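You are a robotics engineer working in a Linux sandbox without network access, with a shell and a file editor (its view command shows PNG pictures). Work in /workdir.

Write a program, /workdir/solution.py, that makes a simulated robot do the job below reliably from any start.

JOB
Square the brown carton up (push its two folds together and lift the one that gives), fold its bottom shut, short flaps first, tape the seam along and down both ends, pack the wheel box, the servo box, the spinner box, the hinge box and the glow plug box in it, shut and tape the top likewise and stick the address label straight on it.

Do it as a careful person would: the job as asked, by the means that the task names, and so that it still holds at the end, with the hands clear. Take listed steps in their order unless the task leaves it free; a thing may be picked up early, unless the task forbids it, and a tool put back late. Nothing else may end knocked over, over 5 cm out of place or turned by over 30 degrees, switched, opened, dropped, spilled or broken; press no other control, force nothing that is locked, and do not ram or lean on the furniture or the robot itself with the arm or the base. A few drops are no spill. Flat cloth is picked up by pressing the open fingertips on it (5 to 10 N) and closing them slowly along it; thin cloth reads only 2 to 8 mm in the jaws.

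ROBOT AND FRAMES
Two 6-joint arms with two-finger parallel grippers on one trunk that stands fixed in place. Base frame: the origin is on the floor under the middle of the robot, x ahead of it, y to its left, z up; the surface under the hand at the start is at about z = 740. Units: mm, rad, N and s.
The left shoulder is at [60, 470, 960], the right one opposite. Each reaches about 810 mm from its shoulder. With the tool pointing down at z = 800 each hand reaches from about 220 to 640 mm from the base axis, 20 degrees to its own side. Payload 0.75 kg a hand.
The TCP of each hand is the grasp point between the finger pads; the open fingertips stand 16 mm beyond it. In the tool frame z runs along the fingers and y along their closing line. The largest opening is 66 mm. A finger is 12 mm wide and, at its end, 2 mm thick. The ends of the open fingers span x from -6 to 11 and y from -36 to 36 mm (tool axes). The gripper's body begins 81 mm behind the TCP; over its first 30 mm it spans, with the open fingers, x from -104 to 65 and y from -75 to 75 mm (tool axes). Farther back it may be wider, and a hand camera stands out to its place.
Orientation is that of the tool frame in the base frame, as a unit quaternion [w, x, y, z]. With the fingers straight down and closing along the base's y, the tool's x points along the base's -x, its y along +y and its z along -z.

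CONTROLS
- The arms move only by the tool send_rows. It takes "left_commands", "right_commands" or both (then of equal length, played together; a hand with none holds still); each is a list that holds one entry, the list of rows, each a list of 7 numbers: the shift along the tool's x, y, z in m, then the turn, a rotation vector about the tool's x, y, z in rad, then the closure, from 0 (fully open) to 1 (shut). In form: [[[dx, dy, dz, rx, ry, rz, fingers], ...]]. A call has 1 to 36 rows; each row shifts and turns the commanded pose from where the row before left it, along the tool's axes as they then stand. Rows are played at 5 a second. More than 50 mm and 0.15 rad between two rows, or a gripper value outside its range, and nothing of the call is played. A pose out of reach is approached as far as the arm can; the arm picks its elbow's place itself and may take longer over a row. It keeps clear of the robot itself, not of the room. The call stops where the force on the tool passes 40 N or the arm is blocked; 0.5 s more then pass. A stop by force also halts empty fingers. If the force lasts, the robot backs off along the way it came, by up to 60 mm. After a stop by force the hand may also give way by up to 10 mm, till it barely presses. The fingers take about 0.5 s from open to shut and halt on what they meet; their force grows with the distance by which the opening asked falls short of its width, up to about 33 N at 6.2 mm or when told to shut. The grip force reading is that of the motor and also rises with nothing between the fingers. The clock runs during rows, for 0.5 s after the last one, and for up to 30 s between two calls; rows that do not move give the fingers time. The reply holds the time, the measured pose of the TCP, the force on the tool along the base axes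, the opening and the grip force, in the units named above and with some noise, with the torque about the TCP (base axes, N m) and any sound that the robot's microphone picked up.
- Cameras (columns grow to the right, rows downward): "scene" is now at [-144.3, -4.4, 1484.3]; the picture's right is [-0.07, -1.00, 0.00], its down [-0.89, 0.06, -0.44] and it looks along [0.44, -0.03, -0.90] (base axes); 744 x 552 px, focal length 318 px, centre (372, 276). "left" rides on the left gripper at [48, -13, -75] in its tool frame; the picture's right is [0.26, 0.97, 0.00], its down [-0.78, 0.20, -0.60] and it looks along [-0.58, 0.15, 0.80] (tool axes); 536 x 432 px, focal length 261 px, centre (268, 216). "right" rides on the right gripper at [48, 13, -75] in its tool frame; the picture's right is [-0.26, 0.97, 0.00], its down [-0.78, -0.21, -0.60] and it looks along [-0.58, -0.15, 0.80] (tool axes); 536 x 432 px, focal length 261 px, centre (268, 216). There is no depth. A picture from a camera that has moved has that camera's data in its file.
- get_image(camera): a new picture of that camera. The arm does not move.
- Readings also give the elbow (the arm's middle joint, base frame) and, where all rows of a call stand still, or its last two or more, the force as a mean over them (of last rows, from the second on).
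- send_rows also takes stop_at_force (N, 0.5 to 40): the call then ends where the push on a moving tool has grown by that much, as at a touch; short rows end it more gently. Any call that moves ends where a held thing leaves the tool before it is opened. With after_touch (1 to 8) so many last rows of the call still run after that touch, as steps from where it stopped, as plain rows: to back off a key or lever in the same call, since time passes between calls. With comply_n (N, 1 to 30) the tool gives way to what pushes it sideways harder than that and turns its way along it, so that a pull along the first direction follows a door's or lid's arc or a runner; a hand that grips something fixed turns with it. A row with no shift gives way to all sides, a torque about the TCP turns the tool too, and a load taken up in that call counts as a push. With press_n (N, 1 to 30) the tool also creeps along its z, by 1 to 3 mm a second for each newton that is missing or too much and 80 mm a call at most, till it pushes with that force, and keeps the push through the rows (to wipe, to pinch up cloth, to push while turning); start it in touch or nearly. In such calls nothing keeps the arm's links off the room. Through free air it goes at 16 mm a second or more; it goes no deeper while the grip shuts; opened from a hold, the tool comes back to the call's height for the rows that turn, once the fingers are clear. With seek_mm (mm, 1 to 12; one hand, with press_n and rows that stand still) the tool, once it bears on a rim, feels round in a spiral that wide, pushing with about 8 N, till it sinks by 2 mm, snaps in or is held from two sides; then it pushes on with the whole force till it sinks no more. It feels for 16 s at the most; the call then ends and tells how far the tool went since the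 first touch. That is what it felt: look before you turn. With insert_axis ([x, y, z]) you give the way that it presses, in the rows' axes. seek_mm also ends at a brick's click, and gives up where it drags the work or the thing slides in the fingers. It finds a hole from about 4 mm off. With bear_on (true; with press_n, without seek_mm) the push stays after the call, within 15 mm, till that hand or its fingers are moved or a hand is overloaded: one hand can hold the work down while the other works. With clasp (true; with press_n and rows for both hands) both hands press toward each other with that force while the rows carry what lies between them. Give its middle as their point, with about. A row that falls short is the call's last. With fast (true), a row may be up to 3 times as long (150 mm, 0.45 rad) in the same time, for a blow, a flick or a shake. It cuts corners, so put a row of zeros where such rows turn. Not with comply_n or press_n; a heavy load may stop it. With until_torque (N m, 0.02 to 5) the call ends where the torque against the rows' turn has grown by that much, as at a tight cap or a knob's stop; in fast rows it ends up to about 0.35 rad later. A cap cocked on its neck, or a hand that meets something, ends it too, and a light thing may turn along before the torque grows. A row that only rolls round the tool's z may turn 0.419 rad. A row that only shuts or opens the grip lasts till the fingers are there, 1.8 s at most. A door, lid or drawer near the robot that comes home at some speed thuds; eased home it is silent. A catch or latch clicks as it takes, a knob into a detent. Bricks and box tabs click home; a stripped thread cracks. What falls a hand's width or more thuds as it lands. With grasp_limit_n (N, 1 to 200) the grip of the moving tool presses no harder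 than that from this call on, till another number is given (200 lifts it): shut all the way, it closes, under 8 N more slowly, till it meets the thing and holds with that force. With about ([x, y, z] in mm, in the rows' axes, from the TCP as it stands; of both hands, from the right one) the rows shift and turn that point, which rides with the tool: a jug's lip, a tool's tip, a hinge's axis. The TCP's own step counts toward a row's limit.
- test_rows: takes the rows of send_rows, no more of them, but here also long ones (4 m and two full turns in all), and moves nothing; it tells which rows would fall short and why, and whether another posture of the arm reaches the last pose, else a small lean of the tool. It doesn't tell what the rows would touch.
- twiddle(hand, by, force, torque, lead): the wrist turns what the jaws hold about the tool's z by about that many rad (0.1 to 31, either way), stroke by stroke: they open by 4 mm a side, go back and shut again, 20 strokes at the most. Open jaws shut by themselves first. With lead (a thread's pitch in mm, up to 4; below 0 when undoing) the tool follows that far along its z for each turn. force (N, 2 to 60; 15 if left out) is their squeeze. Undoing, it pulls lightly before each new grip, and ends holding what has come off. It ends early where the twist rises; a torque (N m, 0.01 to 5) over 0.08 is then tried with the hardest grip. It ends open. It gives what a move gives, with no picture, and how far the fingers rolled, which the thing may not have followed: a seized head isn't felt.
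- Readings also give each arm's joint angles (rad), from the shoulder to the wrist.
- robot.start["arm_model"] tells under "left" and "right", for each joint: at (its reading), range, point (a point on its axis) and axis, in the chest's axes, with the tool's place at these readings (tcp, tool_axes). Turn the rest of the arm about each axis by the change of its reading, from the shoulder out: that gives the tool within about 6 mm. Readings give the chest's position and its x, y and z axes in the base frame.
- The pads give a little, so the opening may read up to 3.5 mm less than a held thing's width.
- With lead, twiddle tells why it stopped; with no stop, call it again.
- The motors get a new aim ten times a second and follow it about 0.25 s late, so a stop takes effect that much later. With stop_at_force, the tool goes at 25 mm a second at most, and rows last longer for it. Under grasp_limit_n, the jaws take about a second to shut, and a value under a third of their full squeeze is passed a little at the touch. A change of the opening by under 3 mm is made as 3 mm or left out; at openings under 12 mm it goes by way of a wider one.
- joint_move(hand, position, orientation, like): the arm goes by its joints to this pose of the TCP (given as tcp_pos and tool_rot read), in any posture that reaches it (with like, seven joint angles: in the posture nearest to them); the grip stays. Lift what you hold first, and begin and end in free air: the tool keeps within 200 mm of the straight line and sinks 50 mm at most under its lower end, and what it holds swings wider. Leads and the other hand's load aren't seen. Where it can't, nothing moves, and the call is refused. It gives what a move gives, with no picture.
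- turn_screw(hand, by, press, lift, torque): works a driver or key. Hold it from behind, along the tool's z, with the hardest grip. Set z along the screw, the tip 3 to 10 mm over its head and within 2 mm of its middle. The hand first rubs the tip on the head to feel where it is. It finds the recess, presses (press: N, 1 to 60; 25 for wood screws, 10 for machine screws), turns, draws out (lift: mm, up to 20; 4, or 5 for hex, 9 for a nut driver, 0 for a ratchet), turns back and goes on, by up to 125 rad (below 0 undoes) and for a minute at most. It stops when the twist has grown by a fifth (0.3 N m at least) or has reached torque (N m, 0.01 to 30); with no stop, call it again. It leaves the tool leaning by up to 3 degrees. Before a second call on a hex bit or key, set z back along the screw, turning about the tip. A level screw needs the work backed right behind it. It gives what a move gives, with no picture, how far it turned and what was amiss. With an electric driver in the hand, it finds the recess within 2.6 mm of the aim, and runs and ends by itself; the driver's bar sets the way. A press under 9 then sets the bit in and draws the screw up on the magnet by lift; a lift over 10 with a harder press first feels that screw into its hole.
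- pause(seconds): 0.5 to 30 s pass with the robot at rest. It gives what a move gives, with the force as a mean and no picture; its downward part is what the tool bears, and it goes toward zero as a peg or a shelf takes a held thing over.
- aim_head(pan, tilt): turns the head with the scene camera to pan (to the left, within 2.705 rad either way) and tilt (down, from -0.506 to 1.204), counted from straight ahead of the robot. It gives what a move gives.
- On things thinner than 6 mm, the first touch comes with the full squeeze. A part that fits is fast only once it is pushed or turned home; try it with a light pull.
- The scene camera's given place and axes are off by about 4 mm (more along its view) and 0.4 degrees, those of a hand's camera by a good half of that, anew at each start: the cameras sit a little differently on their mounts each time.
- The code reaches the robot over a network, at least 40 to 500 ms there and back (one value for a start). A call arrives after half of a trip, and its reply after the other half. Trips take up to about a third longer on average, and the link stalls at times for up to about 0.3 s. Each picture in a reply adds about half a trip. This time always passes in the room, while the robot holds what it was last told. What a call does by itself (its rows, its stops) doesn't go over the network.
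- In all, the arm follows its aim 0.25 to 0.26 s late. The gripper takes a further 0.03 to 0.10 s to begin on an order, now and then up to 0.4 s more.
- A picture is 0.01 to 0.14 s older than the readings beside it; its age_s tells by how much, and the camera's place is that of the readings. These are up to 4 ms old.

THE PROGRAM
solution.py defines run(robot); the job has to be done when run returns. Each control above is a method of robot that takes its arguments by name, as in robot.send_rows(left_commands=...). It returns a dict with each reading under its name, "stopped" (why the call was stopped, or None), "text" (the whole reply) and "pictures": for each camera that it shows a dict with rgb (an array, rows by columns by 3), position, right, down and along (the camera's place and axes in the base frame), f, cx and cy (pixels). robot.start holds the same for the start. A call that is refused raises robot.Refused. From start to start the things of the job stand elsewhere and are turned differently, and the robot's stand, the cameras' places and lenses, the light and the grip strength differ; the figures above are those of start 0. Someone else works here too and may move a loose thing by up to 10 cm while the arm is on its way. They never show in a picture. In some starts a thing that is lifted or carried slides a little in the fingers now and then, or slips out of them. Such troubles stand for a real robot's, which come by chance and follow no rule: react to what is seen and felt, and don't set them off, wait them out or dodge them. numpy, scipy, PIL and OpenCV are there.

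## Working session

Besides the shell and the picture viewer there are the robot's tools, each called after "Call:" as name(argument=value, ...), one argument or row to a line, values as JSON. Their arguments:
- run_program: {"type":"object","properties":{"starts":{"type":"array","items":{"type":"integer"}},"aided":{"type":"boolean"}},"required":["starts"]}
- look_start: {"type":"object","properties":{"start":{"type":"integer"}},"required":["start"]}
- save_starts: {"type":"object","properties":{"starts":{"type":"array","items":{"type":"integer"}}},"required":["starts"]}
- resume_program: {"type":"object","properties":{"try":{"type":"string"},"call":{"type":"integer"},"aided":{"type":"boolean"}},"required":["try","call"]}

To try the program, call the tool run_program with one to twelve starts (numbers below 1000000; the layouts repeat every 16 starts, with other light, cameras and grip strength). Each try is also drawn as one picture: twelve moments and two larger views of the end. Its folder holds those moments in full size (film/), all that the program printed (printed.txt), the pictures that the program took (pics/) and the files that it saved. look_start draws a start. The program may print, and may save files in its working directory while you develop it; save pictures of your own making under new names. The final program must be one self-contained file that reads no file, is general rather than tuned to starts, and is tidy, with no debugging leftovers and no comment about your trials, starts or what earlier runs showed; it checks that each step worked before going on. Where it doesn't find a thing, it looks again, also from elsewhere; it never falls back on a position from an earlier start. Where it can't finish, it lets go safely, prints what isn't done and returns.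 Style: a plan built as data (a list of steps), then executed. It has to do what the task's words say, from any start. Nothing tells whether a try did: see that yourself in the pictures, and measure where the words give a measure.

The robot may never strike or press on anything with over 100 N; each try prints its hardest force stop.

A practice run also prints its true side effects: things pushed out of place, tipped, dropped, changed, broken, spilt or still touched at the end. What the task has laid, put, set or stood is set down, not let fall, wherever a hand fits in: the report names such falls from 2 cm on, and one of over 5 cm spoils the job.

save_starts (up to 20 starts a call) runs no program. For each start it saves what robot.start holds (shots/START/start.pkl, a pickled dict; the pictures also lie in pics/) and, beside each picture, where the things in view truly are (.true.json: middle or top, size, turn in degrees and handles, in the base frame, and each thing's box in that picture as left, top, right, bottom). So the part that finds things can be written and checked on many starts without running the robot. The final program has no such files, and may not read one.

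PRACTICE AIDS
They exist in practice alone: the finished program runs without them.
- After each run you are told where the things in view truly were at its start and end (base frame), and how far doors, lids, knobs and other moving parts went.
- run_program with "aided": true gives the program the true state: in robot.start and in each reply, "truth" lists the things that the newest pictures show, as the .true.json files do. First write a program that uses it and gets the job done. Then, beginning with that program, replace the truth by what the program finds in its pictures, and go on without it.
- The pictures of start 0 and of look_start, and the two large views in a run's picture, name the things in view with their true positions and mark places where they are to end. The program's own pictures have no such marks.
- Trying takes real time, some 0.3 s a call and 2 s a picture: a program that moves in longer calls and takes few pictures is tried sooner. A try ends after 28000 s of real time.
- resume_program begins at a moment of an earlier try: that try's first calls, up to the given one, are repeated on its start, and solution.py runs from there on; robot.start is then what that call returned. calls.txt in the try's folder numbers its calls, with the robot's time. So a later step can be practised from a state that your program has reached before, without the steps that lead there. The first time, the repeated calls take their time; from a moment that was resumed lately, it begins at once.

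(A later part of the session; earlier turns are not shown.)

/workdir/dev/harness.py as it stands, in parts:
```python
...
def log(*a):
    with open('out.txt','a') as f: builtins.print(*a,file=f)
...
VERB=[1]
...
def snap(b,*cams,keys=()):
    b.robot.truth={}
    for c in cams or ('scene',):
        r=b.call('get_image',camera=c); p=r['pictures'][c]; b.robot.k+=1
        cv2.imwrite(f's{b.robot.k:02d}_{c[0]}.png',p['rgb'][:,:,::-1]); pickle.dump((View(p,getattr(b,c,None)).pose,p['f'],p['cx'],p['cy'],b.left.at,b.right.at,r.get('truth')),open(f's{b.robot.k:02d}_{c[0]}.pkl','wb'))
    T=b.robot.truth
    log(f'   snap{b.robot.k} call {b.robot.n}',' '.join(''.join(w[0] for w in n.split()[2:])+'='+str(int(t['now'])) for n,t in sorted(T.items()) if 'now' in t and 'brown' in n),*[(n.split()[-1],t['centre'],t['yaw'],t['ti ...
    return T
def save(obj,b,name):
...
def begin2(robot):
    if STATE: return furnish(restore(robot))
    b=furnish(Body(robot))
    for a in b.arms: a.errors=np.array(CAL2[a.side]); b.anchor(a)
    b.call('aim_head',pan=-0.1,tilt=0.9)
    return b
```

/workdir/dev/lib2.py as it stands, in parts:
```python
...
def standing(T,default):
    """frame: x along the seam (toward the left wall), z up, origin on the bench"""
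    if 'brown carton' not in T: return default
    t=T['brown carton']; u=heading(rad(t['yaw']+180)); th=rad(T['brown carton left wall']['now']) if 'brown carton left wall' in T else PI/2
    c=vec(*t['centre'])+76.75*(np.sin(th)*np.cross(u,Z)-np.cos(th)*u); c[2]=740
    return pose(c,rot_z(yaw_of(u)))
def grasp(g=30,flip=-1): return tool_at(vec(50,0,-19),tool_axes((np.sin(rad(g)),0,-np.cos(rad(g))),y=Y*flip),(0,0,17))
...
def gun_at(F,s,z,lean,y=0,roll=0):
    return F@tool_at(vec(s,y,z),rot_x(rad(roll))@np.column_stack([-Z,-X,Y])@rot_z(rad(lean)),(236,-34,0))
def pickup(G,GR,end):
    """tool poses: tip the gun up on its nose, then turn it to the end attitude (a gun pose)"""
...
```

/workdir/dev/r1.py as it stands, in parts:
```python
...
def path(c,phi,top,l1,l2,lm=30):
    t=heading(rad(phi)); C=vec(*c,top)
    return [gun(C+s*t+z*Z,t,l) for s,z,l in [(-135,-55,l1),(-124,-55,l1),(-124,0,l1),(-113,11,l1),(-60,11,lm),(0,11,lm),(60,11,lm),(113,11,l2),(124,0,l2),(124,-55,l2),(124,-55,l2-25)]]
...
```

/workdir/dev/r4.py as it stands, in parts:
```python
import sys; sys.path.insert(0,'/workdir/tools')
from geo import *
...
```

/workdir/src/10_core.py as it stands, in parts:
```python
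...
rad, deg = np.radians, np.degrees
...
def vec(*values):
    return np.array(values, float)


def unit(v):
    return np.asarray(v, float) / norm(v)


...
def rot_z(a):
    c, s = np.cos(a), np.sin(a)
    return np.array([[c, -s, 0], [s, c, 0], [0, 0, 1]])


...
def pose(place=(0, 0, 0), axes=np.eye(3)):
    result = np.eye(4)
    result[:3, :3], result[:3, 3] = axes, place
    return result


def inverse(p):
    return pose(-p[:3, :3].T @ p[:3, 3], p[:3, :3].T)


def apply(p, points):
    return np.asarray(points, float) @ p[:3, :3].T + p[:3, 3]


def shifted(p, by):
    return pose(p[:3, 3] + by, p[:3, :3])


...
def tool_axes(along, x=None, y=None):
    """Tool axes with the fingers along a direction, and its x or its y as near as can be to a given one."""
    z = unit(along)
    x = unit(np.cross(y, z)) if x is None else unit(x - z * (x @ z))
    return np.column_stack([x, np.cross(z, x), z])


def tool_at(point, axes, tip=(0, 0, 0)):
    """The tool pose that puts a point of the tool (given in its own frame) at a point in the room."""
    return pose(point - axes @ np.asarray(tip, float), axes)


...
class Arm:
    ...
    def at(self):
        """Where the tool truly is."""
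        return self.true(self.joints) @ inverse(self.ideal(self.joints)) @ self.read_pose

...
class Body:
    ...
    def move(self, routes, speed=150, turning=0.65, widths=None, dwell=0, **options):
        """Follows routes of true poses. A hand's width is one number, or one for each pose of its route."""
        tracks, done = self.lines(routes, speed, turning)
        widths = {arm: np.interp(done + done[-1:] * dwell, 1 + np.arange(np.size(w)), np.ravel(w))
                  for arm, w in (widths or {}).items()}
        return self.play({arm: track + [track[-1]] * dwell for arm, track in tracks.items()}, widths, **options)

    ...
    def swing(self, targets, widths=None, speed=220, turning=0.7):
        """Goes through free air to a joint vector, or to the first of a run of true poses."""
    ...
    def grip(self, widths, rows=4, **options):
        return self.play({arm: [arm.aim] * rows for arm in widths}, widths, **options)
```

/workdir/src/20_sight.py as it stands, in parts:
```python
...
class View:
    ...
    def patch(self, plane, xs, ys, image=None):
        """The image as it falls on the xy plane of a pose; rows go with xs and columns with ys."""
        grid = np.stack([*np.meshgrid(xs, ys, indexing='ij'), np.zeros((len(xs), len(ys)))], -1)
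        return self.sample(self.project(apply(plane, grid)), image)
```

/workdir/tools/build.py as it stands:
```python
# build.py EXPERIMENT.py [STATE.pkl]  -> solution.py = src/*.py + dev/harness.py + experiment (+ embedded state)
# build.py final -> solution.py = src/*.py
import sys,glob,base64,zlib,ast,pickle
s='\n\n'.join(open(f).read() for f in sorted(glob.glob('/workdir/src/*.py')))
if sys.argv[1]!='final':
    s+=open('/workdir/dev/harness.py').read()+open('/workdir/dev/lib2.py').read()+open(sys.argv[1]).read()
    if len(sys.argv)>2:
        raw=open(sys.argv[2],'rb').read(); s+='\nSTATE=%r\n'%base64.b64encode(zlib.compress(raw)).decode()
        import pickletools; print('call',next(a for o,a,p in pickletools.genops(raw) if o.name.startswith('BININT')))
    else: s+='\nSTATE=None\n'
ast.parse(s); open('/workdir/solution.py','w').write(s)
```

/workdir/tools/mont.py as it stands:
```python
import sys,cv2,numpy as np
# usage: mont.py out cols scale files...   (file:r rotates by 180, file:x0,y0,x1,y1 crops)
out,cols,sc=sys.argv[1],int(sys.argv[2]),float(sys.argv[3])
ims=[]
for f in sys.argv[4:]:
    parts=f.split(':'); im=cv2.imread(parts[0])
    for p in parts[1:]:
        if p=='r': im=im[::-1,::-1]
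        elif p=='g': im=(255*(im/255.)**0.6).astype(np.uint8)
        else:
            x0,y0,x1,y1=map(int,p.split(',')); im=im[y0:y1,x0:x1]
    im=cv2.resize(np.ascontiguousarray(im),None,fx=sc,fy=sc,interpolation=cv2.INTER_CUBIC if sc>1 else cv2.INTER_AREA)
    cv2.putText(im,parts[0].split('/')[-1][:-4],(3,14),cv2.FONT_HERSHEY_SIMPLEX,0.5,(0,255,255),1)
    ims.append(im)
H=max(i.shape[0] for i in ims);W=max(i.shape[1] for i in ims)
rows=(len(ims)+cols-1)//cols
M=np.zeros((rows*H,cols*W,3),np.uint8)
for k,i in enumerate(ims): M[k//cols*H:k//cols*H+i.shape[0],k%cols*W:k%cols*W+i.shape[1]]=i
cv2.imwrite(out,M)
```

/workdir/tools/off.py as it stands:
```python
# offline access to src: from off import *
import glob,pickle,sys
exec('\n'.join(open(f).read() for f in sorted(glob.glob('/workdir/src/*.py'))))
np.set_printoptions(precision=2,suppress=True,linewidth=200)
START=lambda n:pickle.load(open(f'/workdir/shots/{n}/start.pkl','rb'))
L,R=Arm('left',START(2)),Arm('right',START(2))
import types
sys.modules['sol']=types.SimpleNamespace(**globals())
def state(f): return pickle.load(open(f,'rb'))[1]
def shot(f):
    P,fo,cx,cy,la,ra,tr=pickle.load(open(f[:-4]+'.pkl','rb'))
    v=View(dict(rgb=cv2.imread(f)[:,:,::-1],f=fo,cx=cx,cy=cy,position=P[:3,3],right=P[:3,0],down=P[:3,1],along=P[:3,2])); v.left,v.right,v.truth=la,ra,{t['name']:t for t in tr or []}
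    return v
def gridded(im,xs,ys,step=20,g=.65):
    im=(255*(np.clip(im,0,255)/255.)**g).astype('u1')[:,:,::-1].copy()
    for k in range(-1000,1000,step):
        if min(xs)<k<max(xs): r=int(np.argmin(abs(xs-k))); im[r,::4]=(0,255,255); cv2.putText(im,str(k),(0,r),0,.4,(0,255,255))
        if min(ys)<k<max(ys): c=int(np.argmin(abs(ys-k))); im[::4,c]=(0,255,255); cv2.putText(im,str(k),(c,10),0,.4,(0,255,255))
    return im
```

View /workdir/v/a.png

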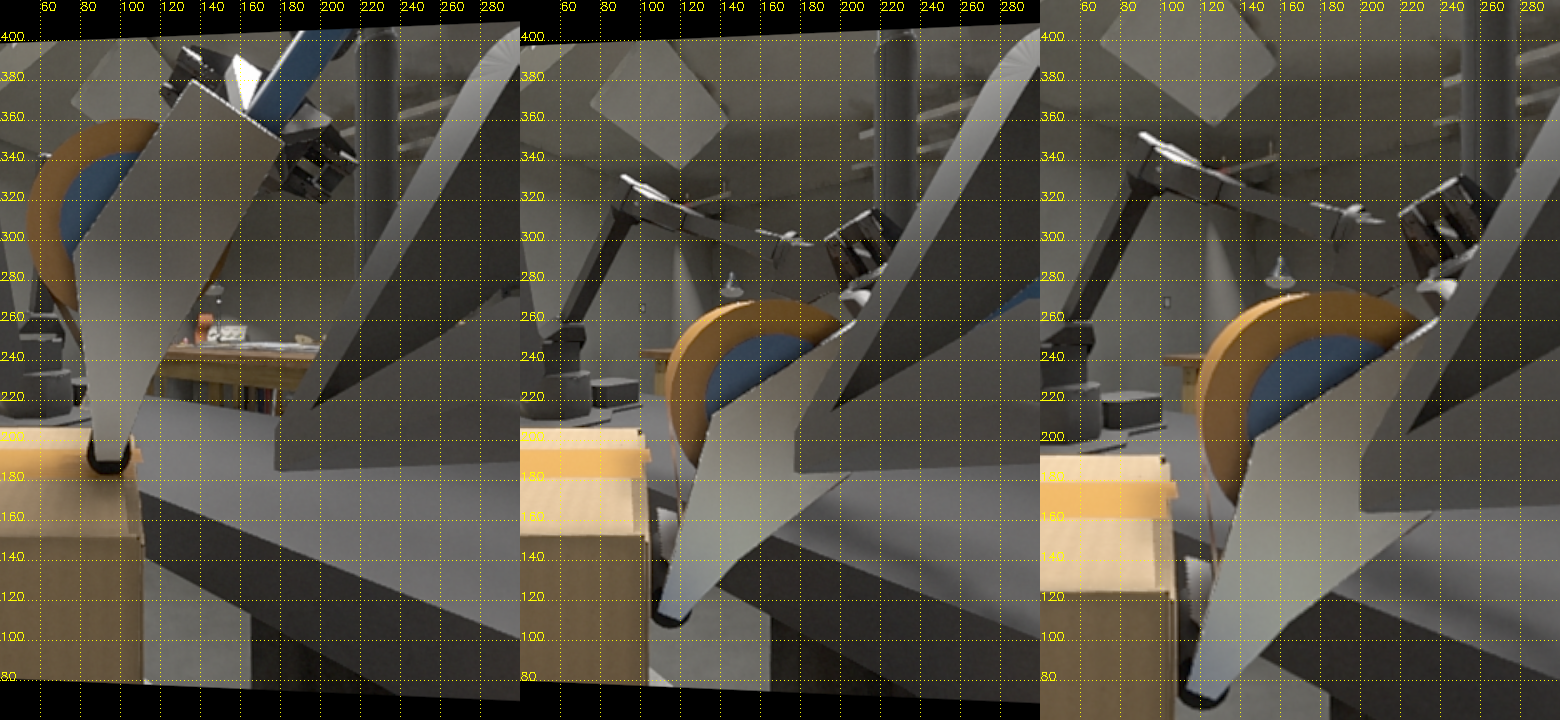

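```bash
cd /workdir
sed -i 's/(236,-34,0))$/(237,-32,0))/' dev/lib2.py
cat >> dev/lib2.py <<'EOF'
def aim(eye,target,arm):
    s=arm.sign; cam=tool_axes((-.58,-.15*s,.8),x=vec(-.26*s,.97,0)); a=unit(target-eye); r=-unit(np.cross(a,Z))
    return tool_at(eye,np.column_stack([r,np.cross(a,r),a])@cam.T,(48,13*s,-75))
EOF
cat > dev/e20.py <<'EOF'
def experiment(robot):
    b=begin2(robot); L,R=b.arms; VERB[0]=0
    F=standing(snap(b),pose((382,-100,740),rot_z(rad(135))))
    GR=grasp()
    T=lambda s,z,l,y=0:gun_at(F,s,z,l,y)@GR
    hold=lambda z:F@tool_at(vec(30,-56,z),tool_axes((-.6,1,-1),x=Y),(-6,0,17))
    b.swing({L:[hold(220),hold(160)]},widths={L:0}); VERB[0]=1; b.move({L:hold(164)},speed=50); snap(b)
    b.move({R:[T(*p) for p in [(60,184,30),(100,186,35),(125,190,48),(145,190,56),(147,170,61),(132,160,63)]]},speed=60); save(b,b,'held')
    for k in ([(114,158,63)],[(114,120,63)],[(116,116,50)],[(120,116,38)],[(126,116,32)],[(165,116,32)]):
        b.move({R:[T(*p) for p in k]},speed=40); t=snap(b,'scene',keys=('gun',))
        log('      model',apply(inverse(F)@R.at@inverse(GR),[(237,-32,0)]).ravel())
    VERB[0]=0; b.move({L:hold(230)}); b.swing({L:[aim(apply(F,(200,-190,200)),apply(F,(120,0,170)),L)]},widths={L:66}); snap(b,'left')
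    save(b,b,'end')
EOF
python3 tools/build.py dev/e20.py runs/044_start2/state_mid.pkl; python3 tools/dry.py
```

```text
call 126
   4s 18 l[399. -28. 974.] 
   6s 6 l[399. -28. 918.] 
  12s 28 r[ 179.  109. 1017.] 
save held
  14s 3 r[ 192.   97. 1015.] 
      model [114.   0. 158.]
  16s 5 r[192.  97. 977.] 
      model [114.  -0. 120.]
  17s 6 r[ 212.   76. 1006.] 
      model [116.   0. 116.]
  19s 5 r[ 233.   55. 1030.] 
      model [120.   0. 116.]
  20s 2 r[ 242.   46. 1039.] 
      model [126.  -0. 116.]
  22s 5 r[ 214.   74. 1039.] 
      model [165.   0. 116.]
  23s 3 l[399. -28. 984.] 
  28s 20 l[342.  94. 922.] 
save end
```

Call:
resume_program(
  try="044_start2",
  call=126,
  aided=true,
)

```text
start 2: the program ran to its end; ended at 283 s after 20 calls; force stops 0; side effects: sc gun is still touched; picture: runs/046_start2/film.png
truly, at the start (base frame, mm): brown carton middle [420.0, -10.0, 742.0], turned -90.0 degrees; wheel box middle [407.0, 209.0, 753.0], turned 68.0 degrees; brown carton inside top [375.0, -10.0, 818.0], turned -90.0 degrees; servo box middle [318.0, 365.0, 755.0], turned -176.0 degrees; spinner box middle [278.0, 212.0, 760.0], turned 89.0 degrees; hinge box middle [498.0, 342.0, 750.0], turned -34.0 degrees; glow plug box middle [283.0, 283.0, 751.0], turned 179.0 degrees; address label middle [555.0, -375.0, 815.0], turned -90.0 degrees; brown carton front bottom flap middle [331.0, -10.0, 742.0], turned to 0.0 degrees (shut 90.0, open 0.0); brown carton left bottom flap middle [335.0, 25.0, 748.0], turned to 0.0 degrees (shut 90.0, open 0.0); brown carton back bottom flap middle [331.0, -160.0, 751.0], turned to 0.0 degrees (shut 90.0, open 0.0); brown carton left wall middle [420.0, 25.0, 748.0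], turned to 2.0 degrees (shut 90.0, open 0.0); brown carton back wall middle [420.0, -160.0, 751.0], turned to 178.0 degrees (shut 90.0, open 0.0); brown carton left top flap middle [505.0, 25.0, 748.0], turned to 0.0 degrees (shut 90.0, open 0.0); brown carton front top flap middle [509.0, -10.0, 742.0], turned to 0.0 degrees (shut 90.0, open 0.0); brown carton back top flap middle [509.0, -160.0, 751.0], turned to 0.0 degrees (shut 90.0, open 0.0)
truly, at the end (base frame, mm): brown carton middle [325.0, -153.0, 866.0], turned -45.0 degrees; wheel box middle [407.0, 212.0, 753.0], turned 68.0 degrees; brown carton inside top [379.0, -99.0, 911.0], turned -45.0 degrees; servo box middle [318.0, 365.0, 755.0], turned -176.0 degrees; spinner box middle [278.0, 212.0, 760.0], turned 89.0 degrees; hinge box middle [498.0, 342.0, 750.0], turned -34.0 degrees; glow plug box middle [283.0, 283.0, 751.0], turned 179.0 degrees; address label middle [555.0, -375.0, 815.0], turned -90.0 degrees; blue tape gun middle [239.0, 40.0, 999.0], turned -50.0 degrees; brown carton left wall middle [303.0, -22.0, 866.0], turned to 87.6 degrees (shut 90.0, open 0.0); brown carton left bottom flap middle [328.0, -50.0, 907.0], turned to 98.8 degrees (shut 90.0, open 0.0); brown carton back wall middle [438.0, -49.0, 866.0], turned to 92.4 degrees (shut 90.0, open 0.0); brown carton left top flap middle [303.0, -22.0, 782.0], turned to -0.0 degrees (shut 90.0, open 0.0); brown carton back bottom flap middle [411.0, -76.0, 917.0], turned to 90.4 degrees (shut 90.0, open 0.0); brown carton front bottom flap middle [352.0, -126.0, 917.0], turned to 90.2 degrees (shut 90.0, open 0.0); brown carton back top flap middle [437.0, -49.0, 778.0], turned to 1.0 degrees (shut 90.0, open 0.0)
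truly, parts that move: brown carton front bottom flap turns from 90 (shut) to 0 (open) degrees: 0 at the start, 0 to 90.4 on the way, 90.2 at the end; brown carton left bottom flap turns from 90 (shut) to 0 (open) degrees: 0 at the start, 0 to 98.9 on the way, 98.8 at the end; brown carton back bottom flap turns from 90 (shut) to 0 (open) degrees: 0 at the start, 0 to 90.4 on the way, 90.4 at the end; brown carton left wall turns from 90 (shut) to 0 (open) degrees: 2 at the start, 2 to 87.6 on the way, 87.6 at the end; brown carton back wall turns from 90 (shut) to 0 (open) degrees: 178 at the start, 92.4 to 178 on the way, 92.4 at the end; brown carton left top flap turns from 90 (shut) to 0 (open) degrees: 0 at the start, 0 to 0 on the way, -0 at the end; brown carton front top flap turns from 90 (shut) to 0 (open) degrees: 0 at the start, 0 to 0 on the way, 0 at the end; brown carton back top flap turns from 90 (shut) to 0 (open) degrees: 0 at the start, 0 to 1 on the way, 1 at the end
```

```bash
cd /workdir && tools/show 230,130,520,380 4 1.3 ; D=$(tools/last); python3 tools/mont.py v/b.png 1 1.3 $(for f in $D/s*_l.png; do echo $f:r:g; done)
```

```text
 snap1 call 127 bbf=90 btf=1 bw=92 fbf=90 lbf=98 ltf=0 lw=87 ('carton', [325.0, -153.0, 866.0], -45.0, 90)
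129 256s l goal [398. -30. 918.] err [-2.8 -3.7 11.3] 1.4 F [ 2.1 -0.2 12.4] w 0.0 g 25.6 
 snap2 call 130 bbf=90 btf=0 bw=92 fbf=90 lbf=98 ltf=0 lw=87 ('carton', [325.0, -153.0, 866.0], -45.0, 90)
 TEXT 131 ['heard: snap, rip']
131 263s r goal [ 178. 108. 1017.] err [ 2.6 -0.5 6. ] 2.7 F [-1.2 7.5 -4.3] w 21.6 g 33.0 
== saved held at call 131 t 263.3
132 265s r goal [ 191. 95. 1015.] err [-3.8 2.1 -3.8] 2.7 F [-3.2 14.1 -5.8] w 21.6 g 32.9 
 snap3 call 133 bbf=90 btf=0 bw=92 fbf=90 lbf=98 ltf=0 lw=87 ('carton', [325.0, -153.0, 866.0], -45.0, 90) ('gun', [223.0, 54.0, 997.0], -48.0, 89)
 model [123.7 3.1 147.1]
134 267s r goal [191. 95. 977.] err [-3.2 0.8 -0.3] 3.1 F [-3.1 2.5 -1.2] w 21.6 g 33.2 
 snap4 call 135 bbf=90 btf=0 bw=92 fbf=90 lbf=98 ltf=0 lw=87 ('carton', [325.0, -153.0, 866.0], -45.0, 90) ('gun', [223.0, 54.0, 962.0], -48.0, 89)
 model [123.4 2.6 111.3]
136 269s r goal [ 211. 75. 1006.] err [-0. 1.2 -4.5] 2.3 F [-2.1 11.1 -5.7] w 21.6 g 32.7 
 snap5 call 137 bbf=90 btf=0 bw=92 fbf=90 lbf=98 ltf=0 lw=87 ('carton', [325.0, -154.0, 866.0], -45.0, 90) ('gun', [244.0, 36.0, 976.0], -49.0, 88)
 model [122.5 2.2 106.9]
138 271s r goal [ 232. 54. 1030.] err [-3.2 2.4 1.3] 2.0 F [-1.9 11.2 -4.2] w 21.6 g 33.5 
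 snap6 call 139 bbf=90 btf=0 bw=92 fbf=90 lbf=98 ltf=0 lw=87 ('carton', [325.0, -154.0, 866.0], -45.0, 90) ('gun', [257.0, 21.0, 995.0], -49.0, 88)
 model [130. 2. 114.2]
140 273s r goal [ 241. 45. 1039.] err [-3.8 2.6 2.2] 1.9 F [-1.5 10.6 -2.9] w 21.6 g 33.1 
 snap7 call 141 bbf=90 btf=0 bw=92 fbf=90 lbf=98 ltf=0 lw=87 ('carton', [325.0, -154.0, 866.0], -45.0, 90) ('gun', [263.0, 15.0, 1000.0], -49.0, 88)
 model [136.4 2. 115.9]
 TEXT 142 ['heard: snap']
142 275s r goal [ 214. 73. 1039.] err [-0.1 -1.2 0.8] 2.1 F [-0.1 -9.6 -5.5] w 21.6 g 32.6 
 snap8 call 143 bbf=90 btf=0 bw=92 fbf=90 lbf=98 ltf=0 lw=87 ('carton', [325.0, -154.0, 866.0], -45.0, 90) ('gun', [239.0, 39.0, 999.0], -50.0, 88)
 model [170.4 3.3 114.4]
 snap9 call 146 bbf=90 btf=1 bw=92 fbf=90 lbf=98 ltf=0 lw=87 ('carton', [325.0, -153.0, 866.0], -45.0, 90)
== saved end at call 146 t 282.4
```

View /workdir/v/a.png

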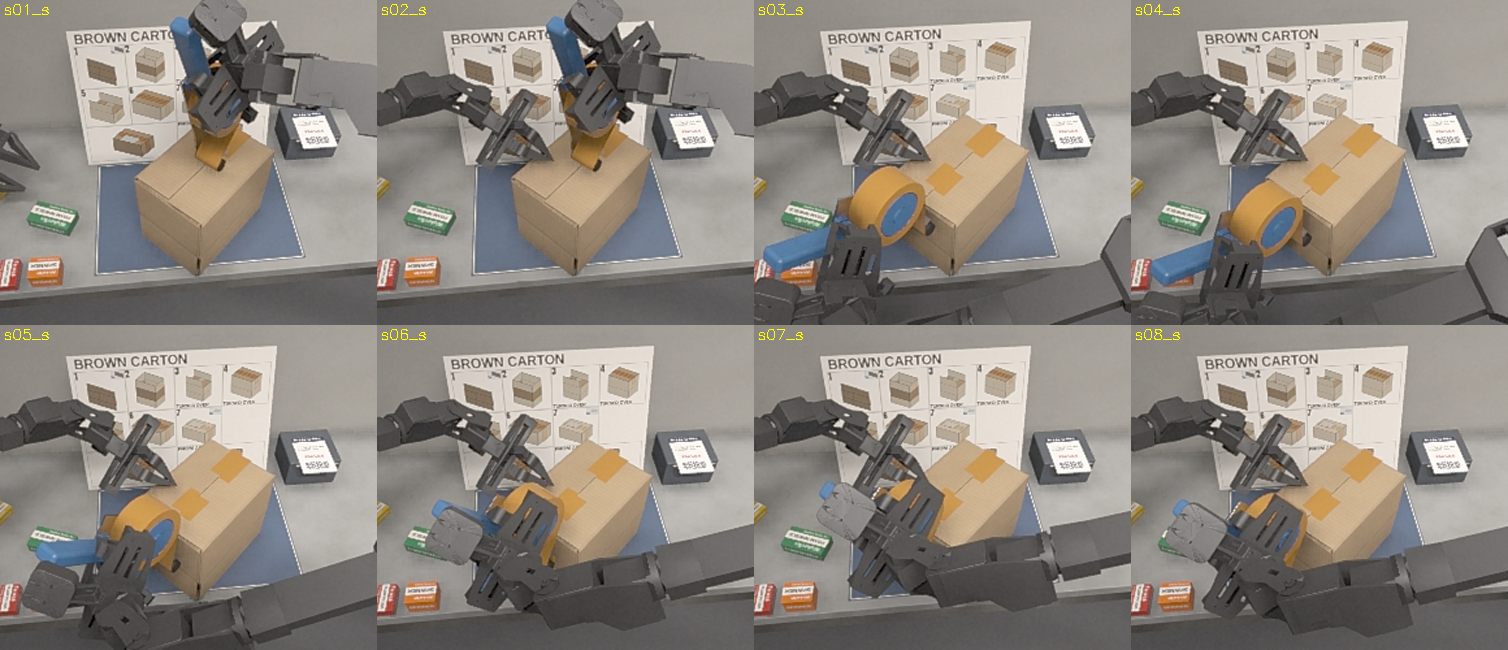

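View /workdir/v/b.png

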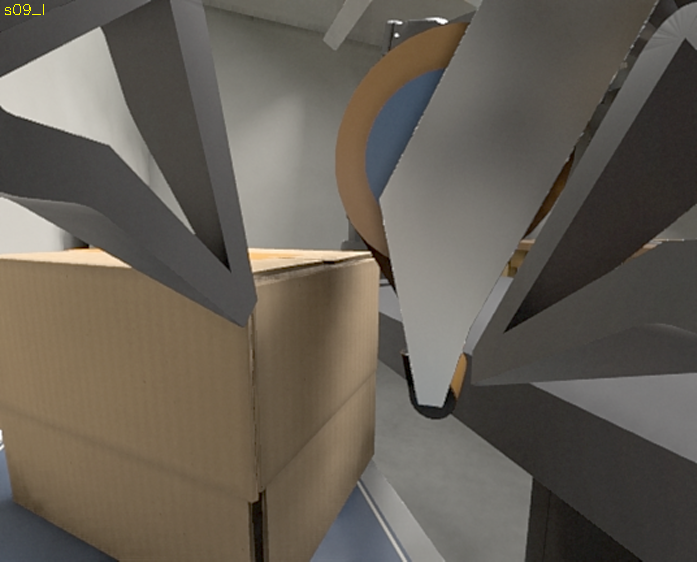

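```bash
cd /workdir && cat > /tmp/m.py <<'EOF'
import sys; sys.path.insert(0,'/workdir/tools')
from off import *
F=pose((379.3,-99.3,740),rot_z(rad(135)))
ims=[]
for k in ('s01_s','s02_s','s04_s'):
    v=shot(f'/workdir/runs/046_start2/{k}.png')
    xs=np.arange(-90,90,.4); ys=np.arange(-130,130,.4)
    ims.append(gridded(v.patch(F@pose((0,0,180.5),np.column_stack([Y,X,-Z])),xs,ys),xs,ys,g=1))
cv2.imwrite('/workdir/v/a.png',np.hstack(ims))
EOF
python3 /tmp/m.py; cat runs/046_start2/printed.txt; tail -22 runs/046_start2/calls.txt | head -8
```

```text
125 249.2 s get_image
126 249.6 s get_image
127 250.0 s get_image
128 254.5 s send_rows
129 256.4 s send_rows
130 256.8 s get_image
131 263.3 s send_rows
132 264.7 s send_rows
```

View /workdir/v/a.png

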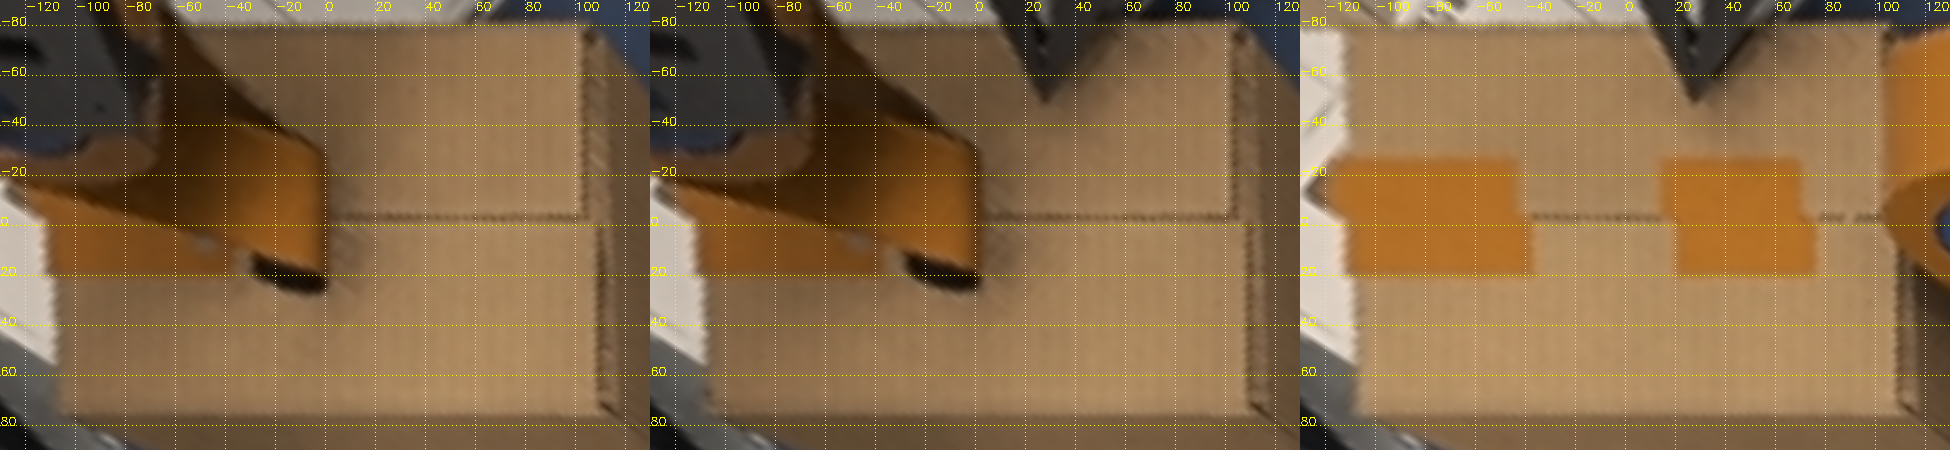

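View /workdir/runs/046_start2/film.png

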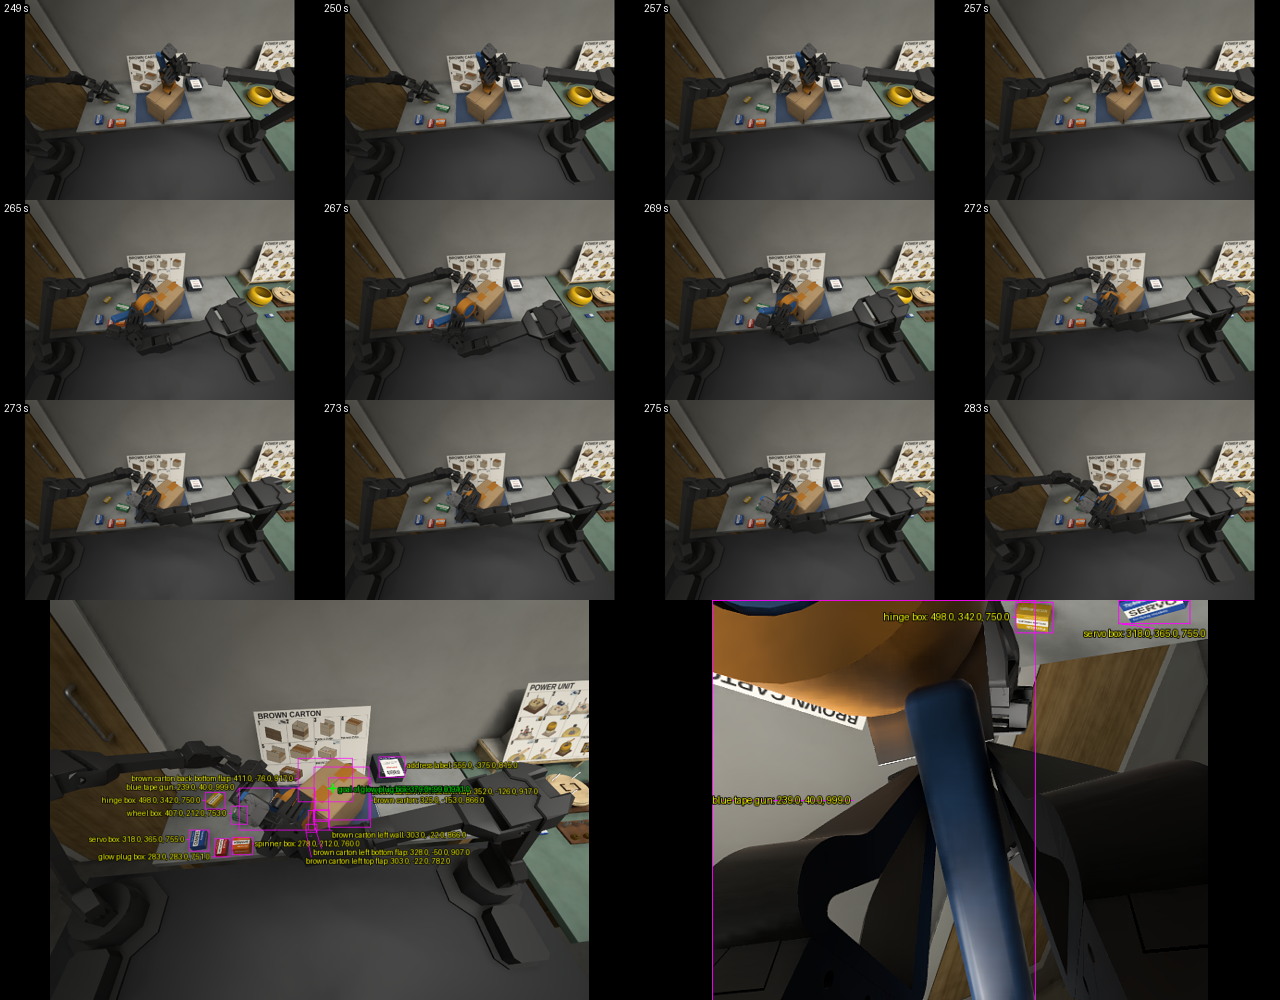

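```bash
cd /workdir
cat > dev/e21.py <<'EOF'
def experiment(robot):
    b=begin2(robot); L,R=b.arms; VERB[0]=0
    F=standing(snap(b),pose((382,-100,740),rot_z(rad(135))))
    GR=grasp(); G=pose((362,-543,769),rot_z(rad(5)))
    T=lambda s,z,l,y=0:gun_at(F,s,z,l,y)@GR
    def go(*k,speed=35):
        b.move({R:[T(*p) for p in k]},speed=speed)
        log(b.robot.n,k[-1],'roller',apply(inverse(F)@R.at@inverse(GR),(237,-32,0)),'F',F[:3,:3].T@R.force,R.width)
    hold=lambda z,y=-56:F@tool_at(vec(30,y,z),tool_axes((-.6,1,-1),x=Y),(-6,0,17))
    go((-135,115,0)); go((-122,115,0)); go((-104,115,0)); go((-104,140,0)); go((-104,160,0)); go((-104,178,0)); go((-95,178,3)); go((-75,177,10)); go((-50,177,15)); snap(b)
    b.move({L:shifted(L.goal,vec(0,20,60))}); b.swing({L:[hold(220),hold(160)]},widths={L:0}); b.move({L:hold(160)},speed=50)
    go((0,177,20)); go((50,177,25)); go((90,178,30)); go((108,182,35)); snap(b); save(b,b,'edge')
    go((130,188,45),(145,188,58),(147,175,65),(130,172,68)); go((102,172,68)); go((100,150,68)); go((100,130,68)); go((100,112,68)); snap(b)
    go((112,112,55)); go((122,112,40)); go((135,112,32)); go((165,112,32)); go((190,150,20))
    b.move({L:hold(230)}); b.swing({L:[aim(apply(F,(260,-190,200)),apply(F,(120,0,150)),L)]},widths={L:66}); snap(b,'left')
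    U=pickup(G,GR,gun_at(F,-165,215,0))
    b.move({R:[T(170,230,20),T(0,230,10)]+U[:3:-1]}); b.move({R:U[3::-1]},speed=100); b.grip({R:50}); b.move({R:shifted(U[0],100*Z)}); R.load=np.zeros((0,4)); snap(b,keys=('gun',))
    save(b,b,'taped')
    b.swing({R:[aim(apply(F,(-270,60,270)),apply(F,(-110,0,150)),R)]},widths={R:66}); snap(b,'right')
EOF
python3 tools/build.py dev/e21.py runs/043_start2/state_gun.pkl; python3 tools/dry.py | grep -v roller
```

```text
call 114
   2s 6 r[ 503. -215. 1050.] 
   3s 2 r[ 494. -206. 1050.] 
   4s 3 r[ 481. -193. 1050.] 
   6s 4 r[ 481. -193. 1076.] 
   7s 3 r[ 481. -193. 1096.] 
   8s 3 r[ 481. -193. 1114.] 
  10s 3 r[ 468. -180. 1115.] 
  12s 7 r[ 436. -148. 1115.] 
  14s 6 r[ 406. -118. 1114.] 
  15s 3 l[332. -30. 968.] 
  19s 15 l[399. -28. 974.] 
  21s 6 l[399. -28. 914.] 
  23s 10 r[ 359.  -71. 1112.] 
  26s 10 r[ 312.  -24. 1108.] 
  28s 9 r[ 272.   16. 1103.] 
  30s 5 r[ 248.   40. 1100.] 
save edge
  36s 26 r[ 173.  115. 1015.] 
  38s 4 r[ 193.   95. 1015.] 
  39s 4 r[195.  93. 993.] 
  40s 3 r[195.  93. 973.] 
  42s 3 r[195.  93. 955.] 
  44s 6 r[206.  82. 990.] 
  46s 7 r[ 227.   61. 1022.] 
  47s 3 r[ 235.   53. 1035.] 
  49s 5 r[ 214.   74. 1035.] 
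  51s 8 r[ 225.   63. 1085.] 
  52s 3 l[399. -28. 984.] 
  57s 19 l[320. 132. 916.] 
  67s 50 r[ 427. -537.  976.] {'rslack': 0.14}
  71s 13 r[ 403. -539.  765.] {'step': -0.99, 'rslack': 0.16, 'rq5': 0.2}
  72s 4 r[ 403. -539.  765.] 
  74s 4 r[ 403. -539.  865.] {'step': -0.5, 'rq5': 0.23}
save taped
  82s 38 r[ 502. -269.  954.] 
```

Call:
resume_program(
  try="043_start2",
  call=114,
  aided=true,
)

```text
start 2: the program ran to its end; ended at 315 s after 42 calls; force stops 0; side effects: none; picture: runs/047_start2/film.png
truly, at the start (base frame, mm): brown carton middle [420.0, -10.0, 742.0], turned -90.0 degrees; wheel box middle [407.0, 209.0, 753.0], turned 68.0 degrees; brown carton inside top [375.0, -10.0, 818.0], turned -90.0 degrees; servo box middle [318.0, 365.0, 755.0], turned -176.0 degrees; spinner box middle [278.0, 212.0, 760.0], turned 89.0 degrees; hinge box middle [498.0, 342.0, 750.0], turned -34.0 degrees; glow plug box middle [283.0, 283.0, 751.0], turned 179.0 degrees; address label middle [555.0, -375.0, 815.0], turned -90.0 degrees; brown carton front bottom flap middle [331.0, -10.0, 742.0], turned to 0.0 degrees (shut 90.0, open 0.0); brown carton left bottom flap middle [335.0, 25.0, 748.0], turned to 0.0 degrees (shut 90.0, open 0.0); brown carton back bottom flap middle [331.0, -160.0, 751.0], turned to 0.0 degrees (shut 90.0, open 0.0); brown carton left wall middle [420.0, 25.0, 748.0], turned to 2.0 degrees (shut 90.0, open 0.0); brown carton back wall middle [420.0, -160.0, 751.0], turned to 178.0 degrees (shut 90.0, open 0.0); brown carton left top flap middle [505.0, 25.0, 748.0], turned to 0.0 degrees (shut 90.0, open 0.0); brown carton front top flap middle [509.0, -10.0, 742.0], turned to 0.0 degrees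 (shut 90.0, open 0.0); brown carton back top flap middle [509.0, -160.0, 751.0], turned to 0.0 degrees (shut 90.0, open 0.0)
truly, at the end (base frame, mm): brown carton middle [326.0, -153.0, 866.0], turned -45.0 degrees; wheel box middle [407.0, 212.0, 753.0], turned 68.0 degrees; brown carton inside top [380.0, -99.0, 911.0], turned -45.0 degrees; servo box middle [318.0, 365.0, 755.0], turned -176.0 degrees; spinner box middle [278.0, 212.0, 760.0], turned 89.0 degrees; hinge box middle [498.0, 342.0, 750.0], turned -34.0 degrees; glow plug box middle [283.0, 283.0, 751.0], turned 179.0 degrees; address label middle [555.0, -375.0, 815.0], turned -90.0 degrees; brown carton right wall middle [461.0, -180.0, 866.0], turned to 87.7 degrees (shut 90.0, open 0.0); brown carton right bottom flap middle [435.0, -152.0, 912.0], turned to 92.6 degrees (shut 90.0, open 0.0); brown carton left wall middle [303.0, -22.0, 866.0], turned to 87.7 degrees (shut 90.0, open 0.0); brown carton left bottom flap middle [328.0, -50.0, 907.0], turned to 98.8 degrees (shut 90.0, open 0.0); brown carton right top flap middle [461.0, -180.0, 782.0], turned to -0.0 degrees (shut 90.0, open 0.0); brown carton left top flap middle [303.0, -22.0, 782.0], turned to -0.0 degrees (shut 90.0, open 0.0); brown carton front bottom flap middle [352.0, -126.0, 917.0], turned to 90.5 degrees (shut 90.0, open 0.0); label feeder middle [581.0, -375.0, 777.0], turned -90.0 degrees
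truly, parts that move: brown carton front bottom flap turns from 90 (shut) to 0 (open) degrees: 0 at the start, 0 to 90.6 on the way, 90.5 at the end; brown carton left bottom flap turns from 90 (shut) to 0 (open) degrees: 0 at the start, 0 to 98.9 on the way, 98.8 at the end; brown carton back bottom flap turns from 90 (shut) to 0 (open) degrees: 0 at the start, 0 to 90.4 on the way, 90.4 at the end; brown carton left wall turns from 90 (shut) to 0 (open) degrees: 2 at the start, 2 to 87.7 on the way, 87.7 at the end; brown carton back wall turns from 90 (shut) to 0 (open) degrees: 178 at the start, 92.3 to 178 on the way, 92.3 at the end; brown carton left top flap turns from 90 (shut) to 0 (open) degrees: 0 at the start, 0 to 0 on the way, -0 at the end; brown carton front top flap turns from 90 (shut) to 0 (open) degrees: 0 at the start, 0 to 2.1 on the way, 2.1 at the end; brown carton back top flap turns from 90 (shut) to 0 (open) degrees: 0 at the start, 0 to 1.7 on the way, 1.1 at the end
```

```bash
cd /workdir && tools/show 230,130,640,400 4 1.2 ; D=$(tools/last); python3 tools/mont.py v/a.png 3 1 $(for f in $D/s*_s.png; do echo $f:230,130,640,400; done | tail -4) $(for f in $D/s*_[lr].png; do echo $f:r:g; done)
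```

```text
 snap1 call 115 bbf=90 bw=92 fbf=90 ftf=2 lbf=98 ltf=0 lw=87 rbf=92 ('carton', [325.0, -153.0, 866.0], -45.0, 90)
116 (-135, 115, 0) roller [-134.3 0.7 116.2] F [-3.8 -7.6 -4.1] 21.6
117 (-122, 115, 0) roller [-128.7 -0.5 115.5] F [-6.2 -8.4 -5.1] 21.6
118 (-104, 115, 0) roller [-123.9 -0.7 115.4] F [-7.8 -6.9 -3.5] 21.8
 TEXT 119 ['heard: rip']
119 (-104, 140, 0) roller [-121.8 2. 138.3] F [-3.8 -1.1 -8.9] 21.8
 TEXT 120 ['heard: rip']
120 (-104, 160, 0) roller [-121.3 0.5 159.8] F [-4. -0.5 -9.3] 21.8
 TEXT 121 ['heard: rip']
121 (-104, 178, 0) roller [-121.8 1.7 175.8] F [-4.3 -1.2 -9.1] 21.8
 TEXT 122 ['heard: rip']
122 (-95, 178, 3) roller [-115.9 -0.3 184.9] F [-8.1 -6.4 0.6] 21.8
123 (-75, 177, 10) roller [-97.8 -1. 187.8] F [-6.4 -7.4 2.7] 23.0
 TEXT 124 ['heard: rip']
124 (-50, 177, 15) roller [-53.8 -2.1 192.2] F [-0.8 2.6 3.5] 22.4
 snap2 call 125 bbf=90 bw=92 fbf=90 ftf=2 lbf=98 ltf=0 lw=87 rbf=92 ('carton', [325.0, -153.0, 866.0], -45.0, 90)
 TEXT 129 ['heard: rip, rip']
129 (0, 177, 20) roller [ -5. -4.7 191.4] F [-2.9 5.4 0.7] 22.1
 TEXT 130 ['heard: rip']
130 (50, 177, 25) roller [ 45.8 -3.9 190.6] F [-5.1 6.2 0.3] 22.1
 TEXT 131 ['heard: rip, rip']
131 (90, 178, 30) roller [ 87. -2.5 189.7] F [-5.2 5.9 -1.6] 22.1
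 TEXT 132 ['heard: rip']
132 (108, 182, 35) roller [107.4 -1.4 189.5] F [-6.4 5. -2.4] 22.1
 snap3 call 133 bbf=90 bw=92 fbf=90 lbf=98 ltf=0 lw=87 rbf=92 ('carton', [325.0, -153.0, 866.0], -45.0, 90)
== saved edge at call 133 t 257.6
134 (130, 172, 68) roller [135.8 1.5 167.1] F [ 8.6 -6.6 -4. ] 21.6
 TEXT 135 ['heard: rip']
135 (102, 172, 68) roller [118.9 3.5 158.9] F [13.7 -8.5 -5.7] 22.4
 TEXT 136 ['heard: rip']
136 (100, 150, 68) roller [115.8 2.3 141.7] F [ 6.7 -0.6 -0.8] 22.7
137 (100, 130, 68) roller [115.6 2.8 120. ] F [ 5.9 0.4 -1.9] 22.7
138 (100, 112, 68) roller [115.1 1.7 102.5] F [ 6.6 -0.5 -1.2] 22.7
 snap4 call 139 bbf=90 bw=92 fbf=90 lbf=98 ltf=0 lw=87 rbf=92 ('carton', [325.0, -154.0, 866.0], -45.0, 90)
140 (112, 112, 55) roller [114.6 4.6 103.6] F [ 8.3 -6.7 -6.6] 22.7
141 (122, 112, 40) roller [128. 4.3 107.6] F [ 7.5 -6.4 -6.6] 22.7
142 (135, 112, 32) roller [139.7 4. 109. ] F [ 7.4 -6.3 -4.8] 22.7
143 (165, 112, 32) roller [170.1 3.8 111.1] F [-6.5 6.5 -4.4] 22.7
144 (190, 150, 20) roller [193.6 2.9 146.8] F [ 0.8 -1.1 -7.5] 22.4
 snap5 call 147 bbf=90 btf=1 bw=92 fbf=90 lbf=98 ltf=0 lw=87 ('carton', [326.0, -153.0, 866.0], -45.0, 90)
 TEXT 148 ['heard: snap']
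 TEXT 150 ["right hand out of reach, approached as far as the arm can: row 13 (row 13: the arm can't take that pose from this posture; short by 13.0 mm and 0.087 rad)"]
 snap6 call 153 bbf=90 btf=1 bw=92 fbf=90 lbf=98 ltf=0 lw=87 ('carton', [326.0, -153.0, 866.0], -45.0, 90) ('gun', [463.0, -529.0, 769.0], 6.0, 0)
== saved taped at call 153 t 305.3
 snap7 call 156 fbf=90 lbf=98 ltf=0 lw=87 rbf=92 rtf=0 rw=87 ('carton', [326.0, -153.0, 866.0], -45.0, 90)
```

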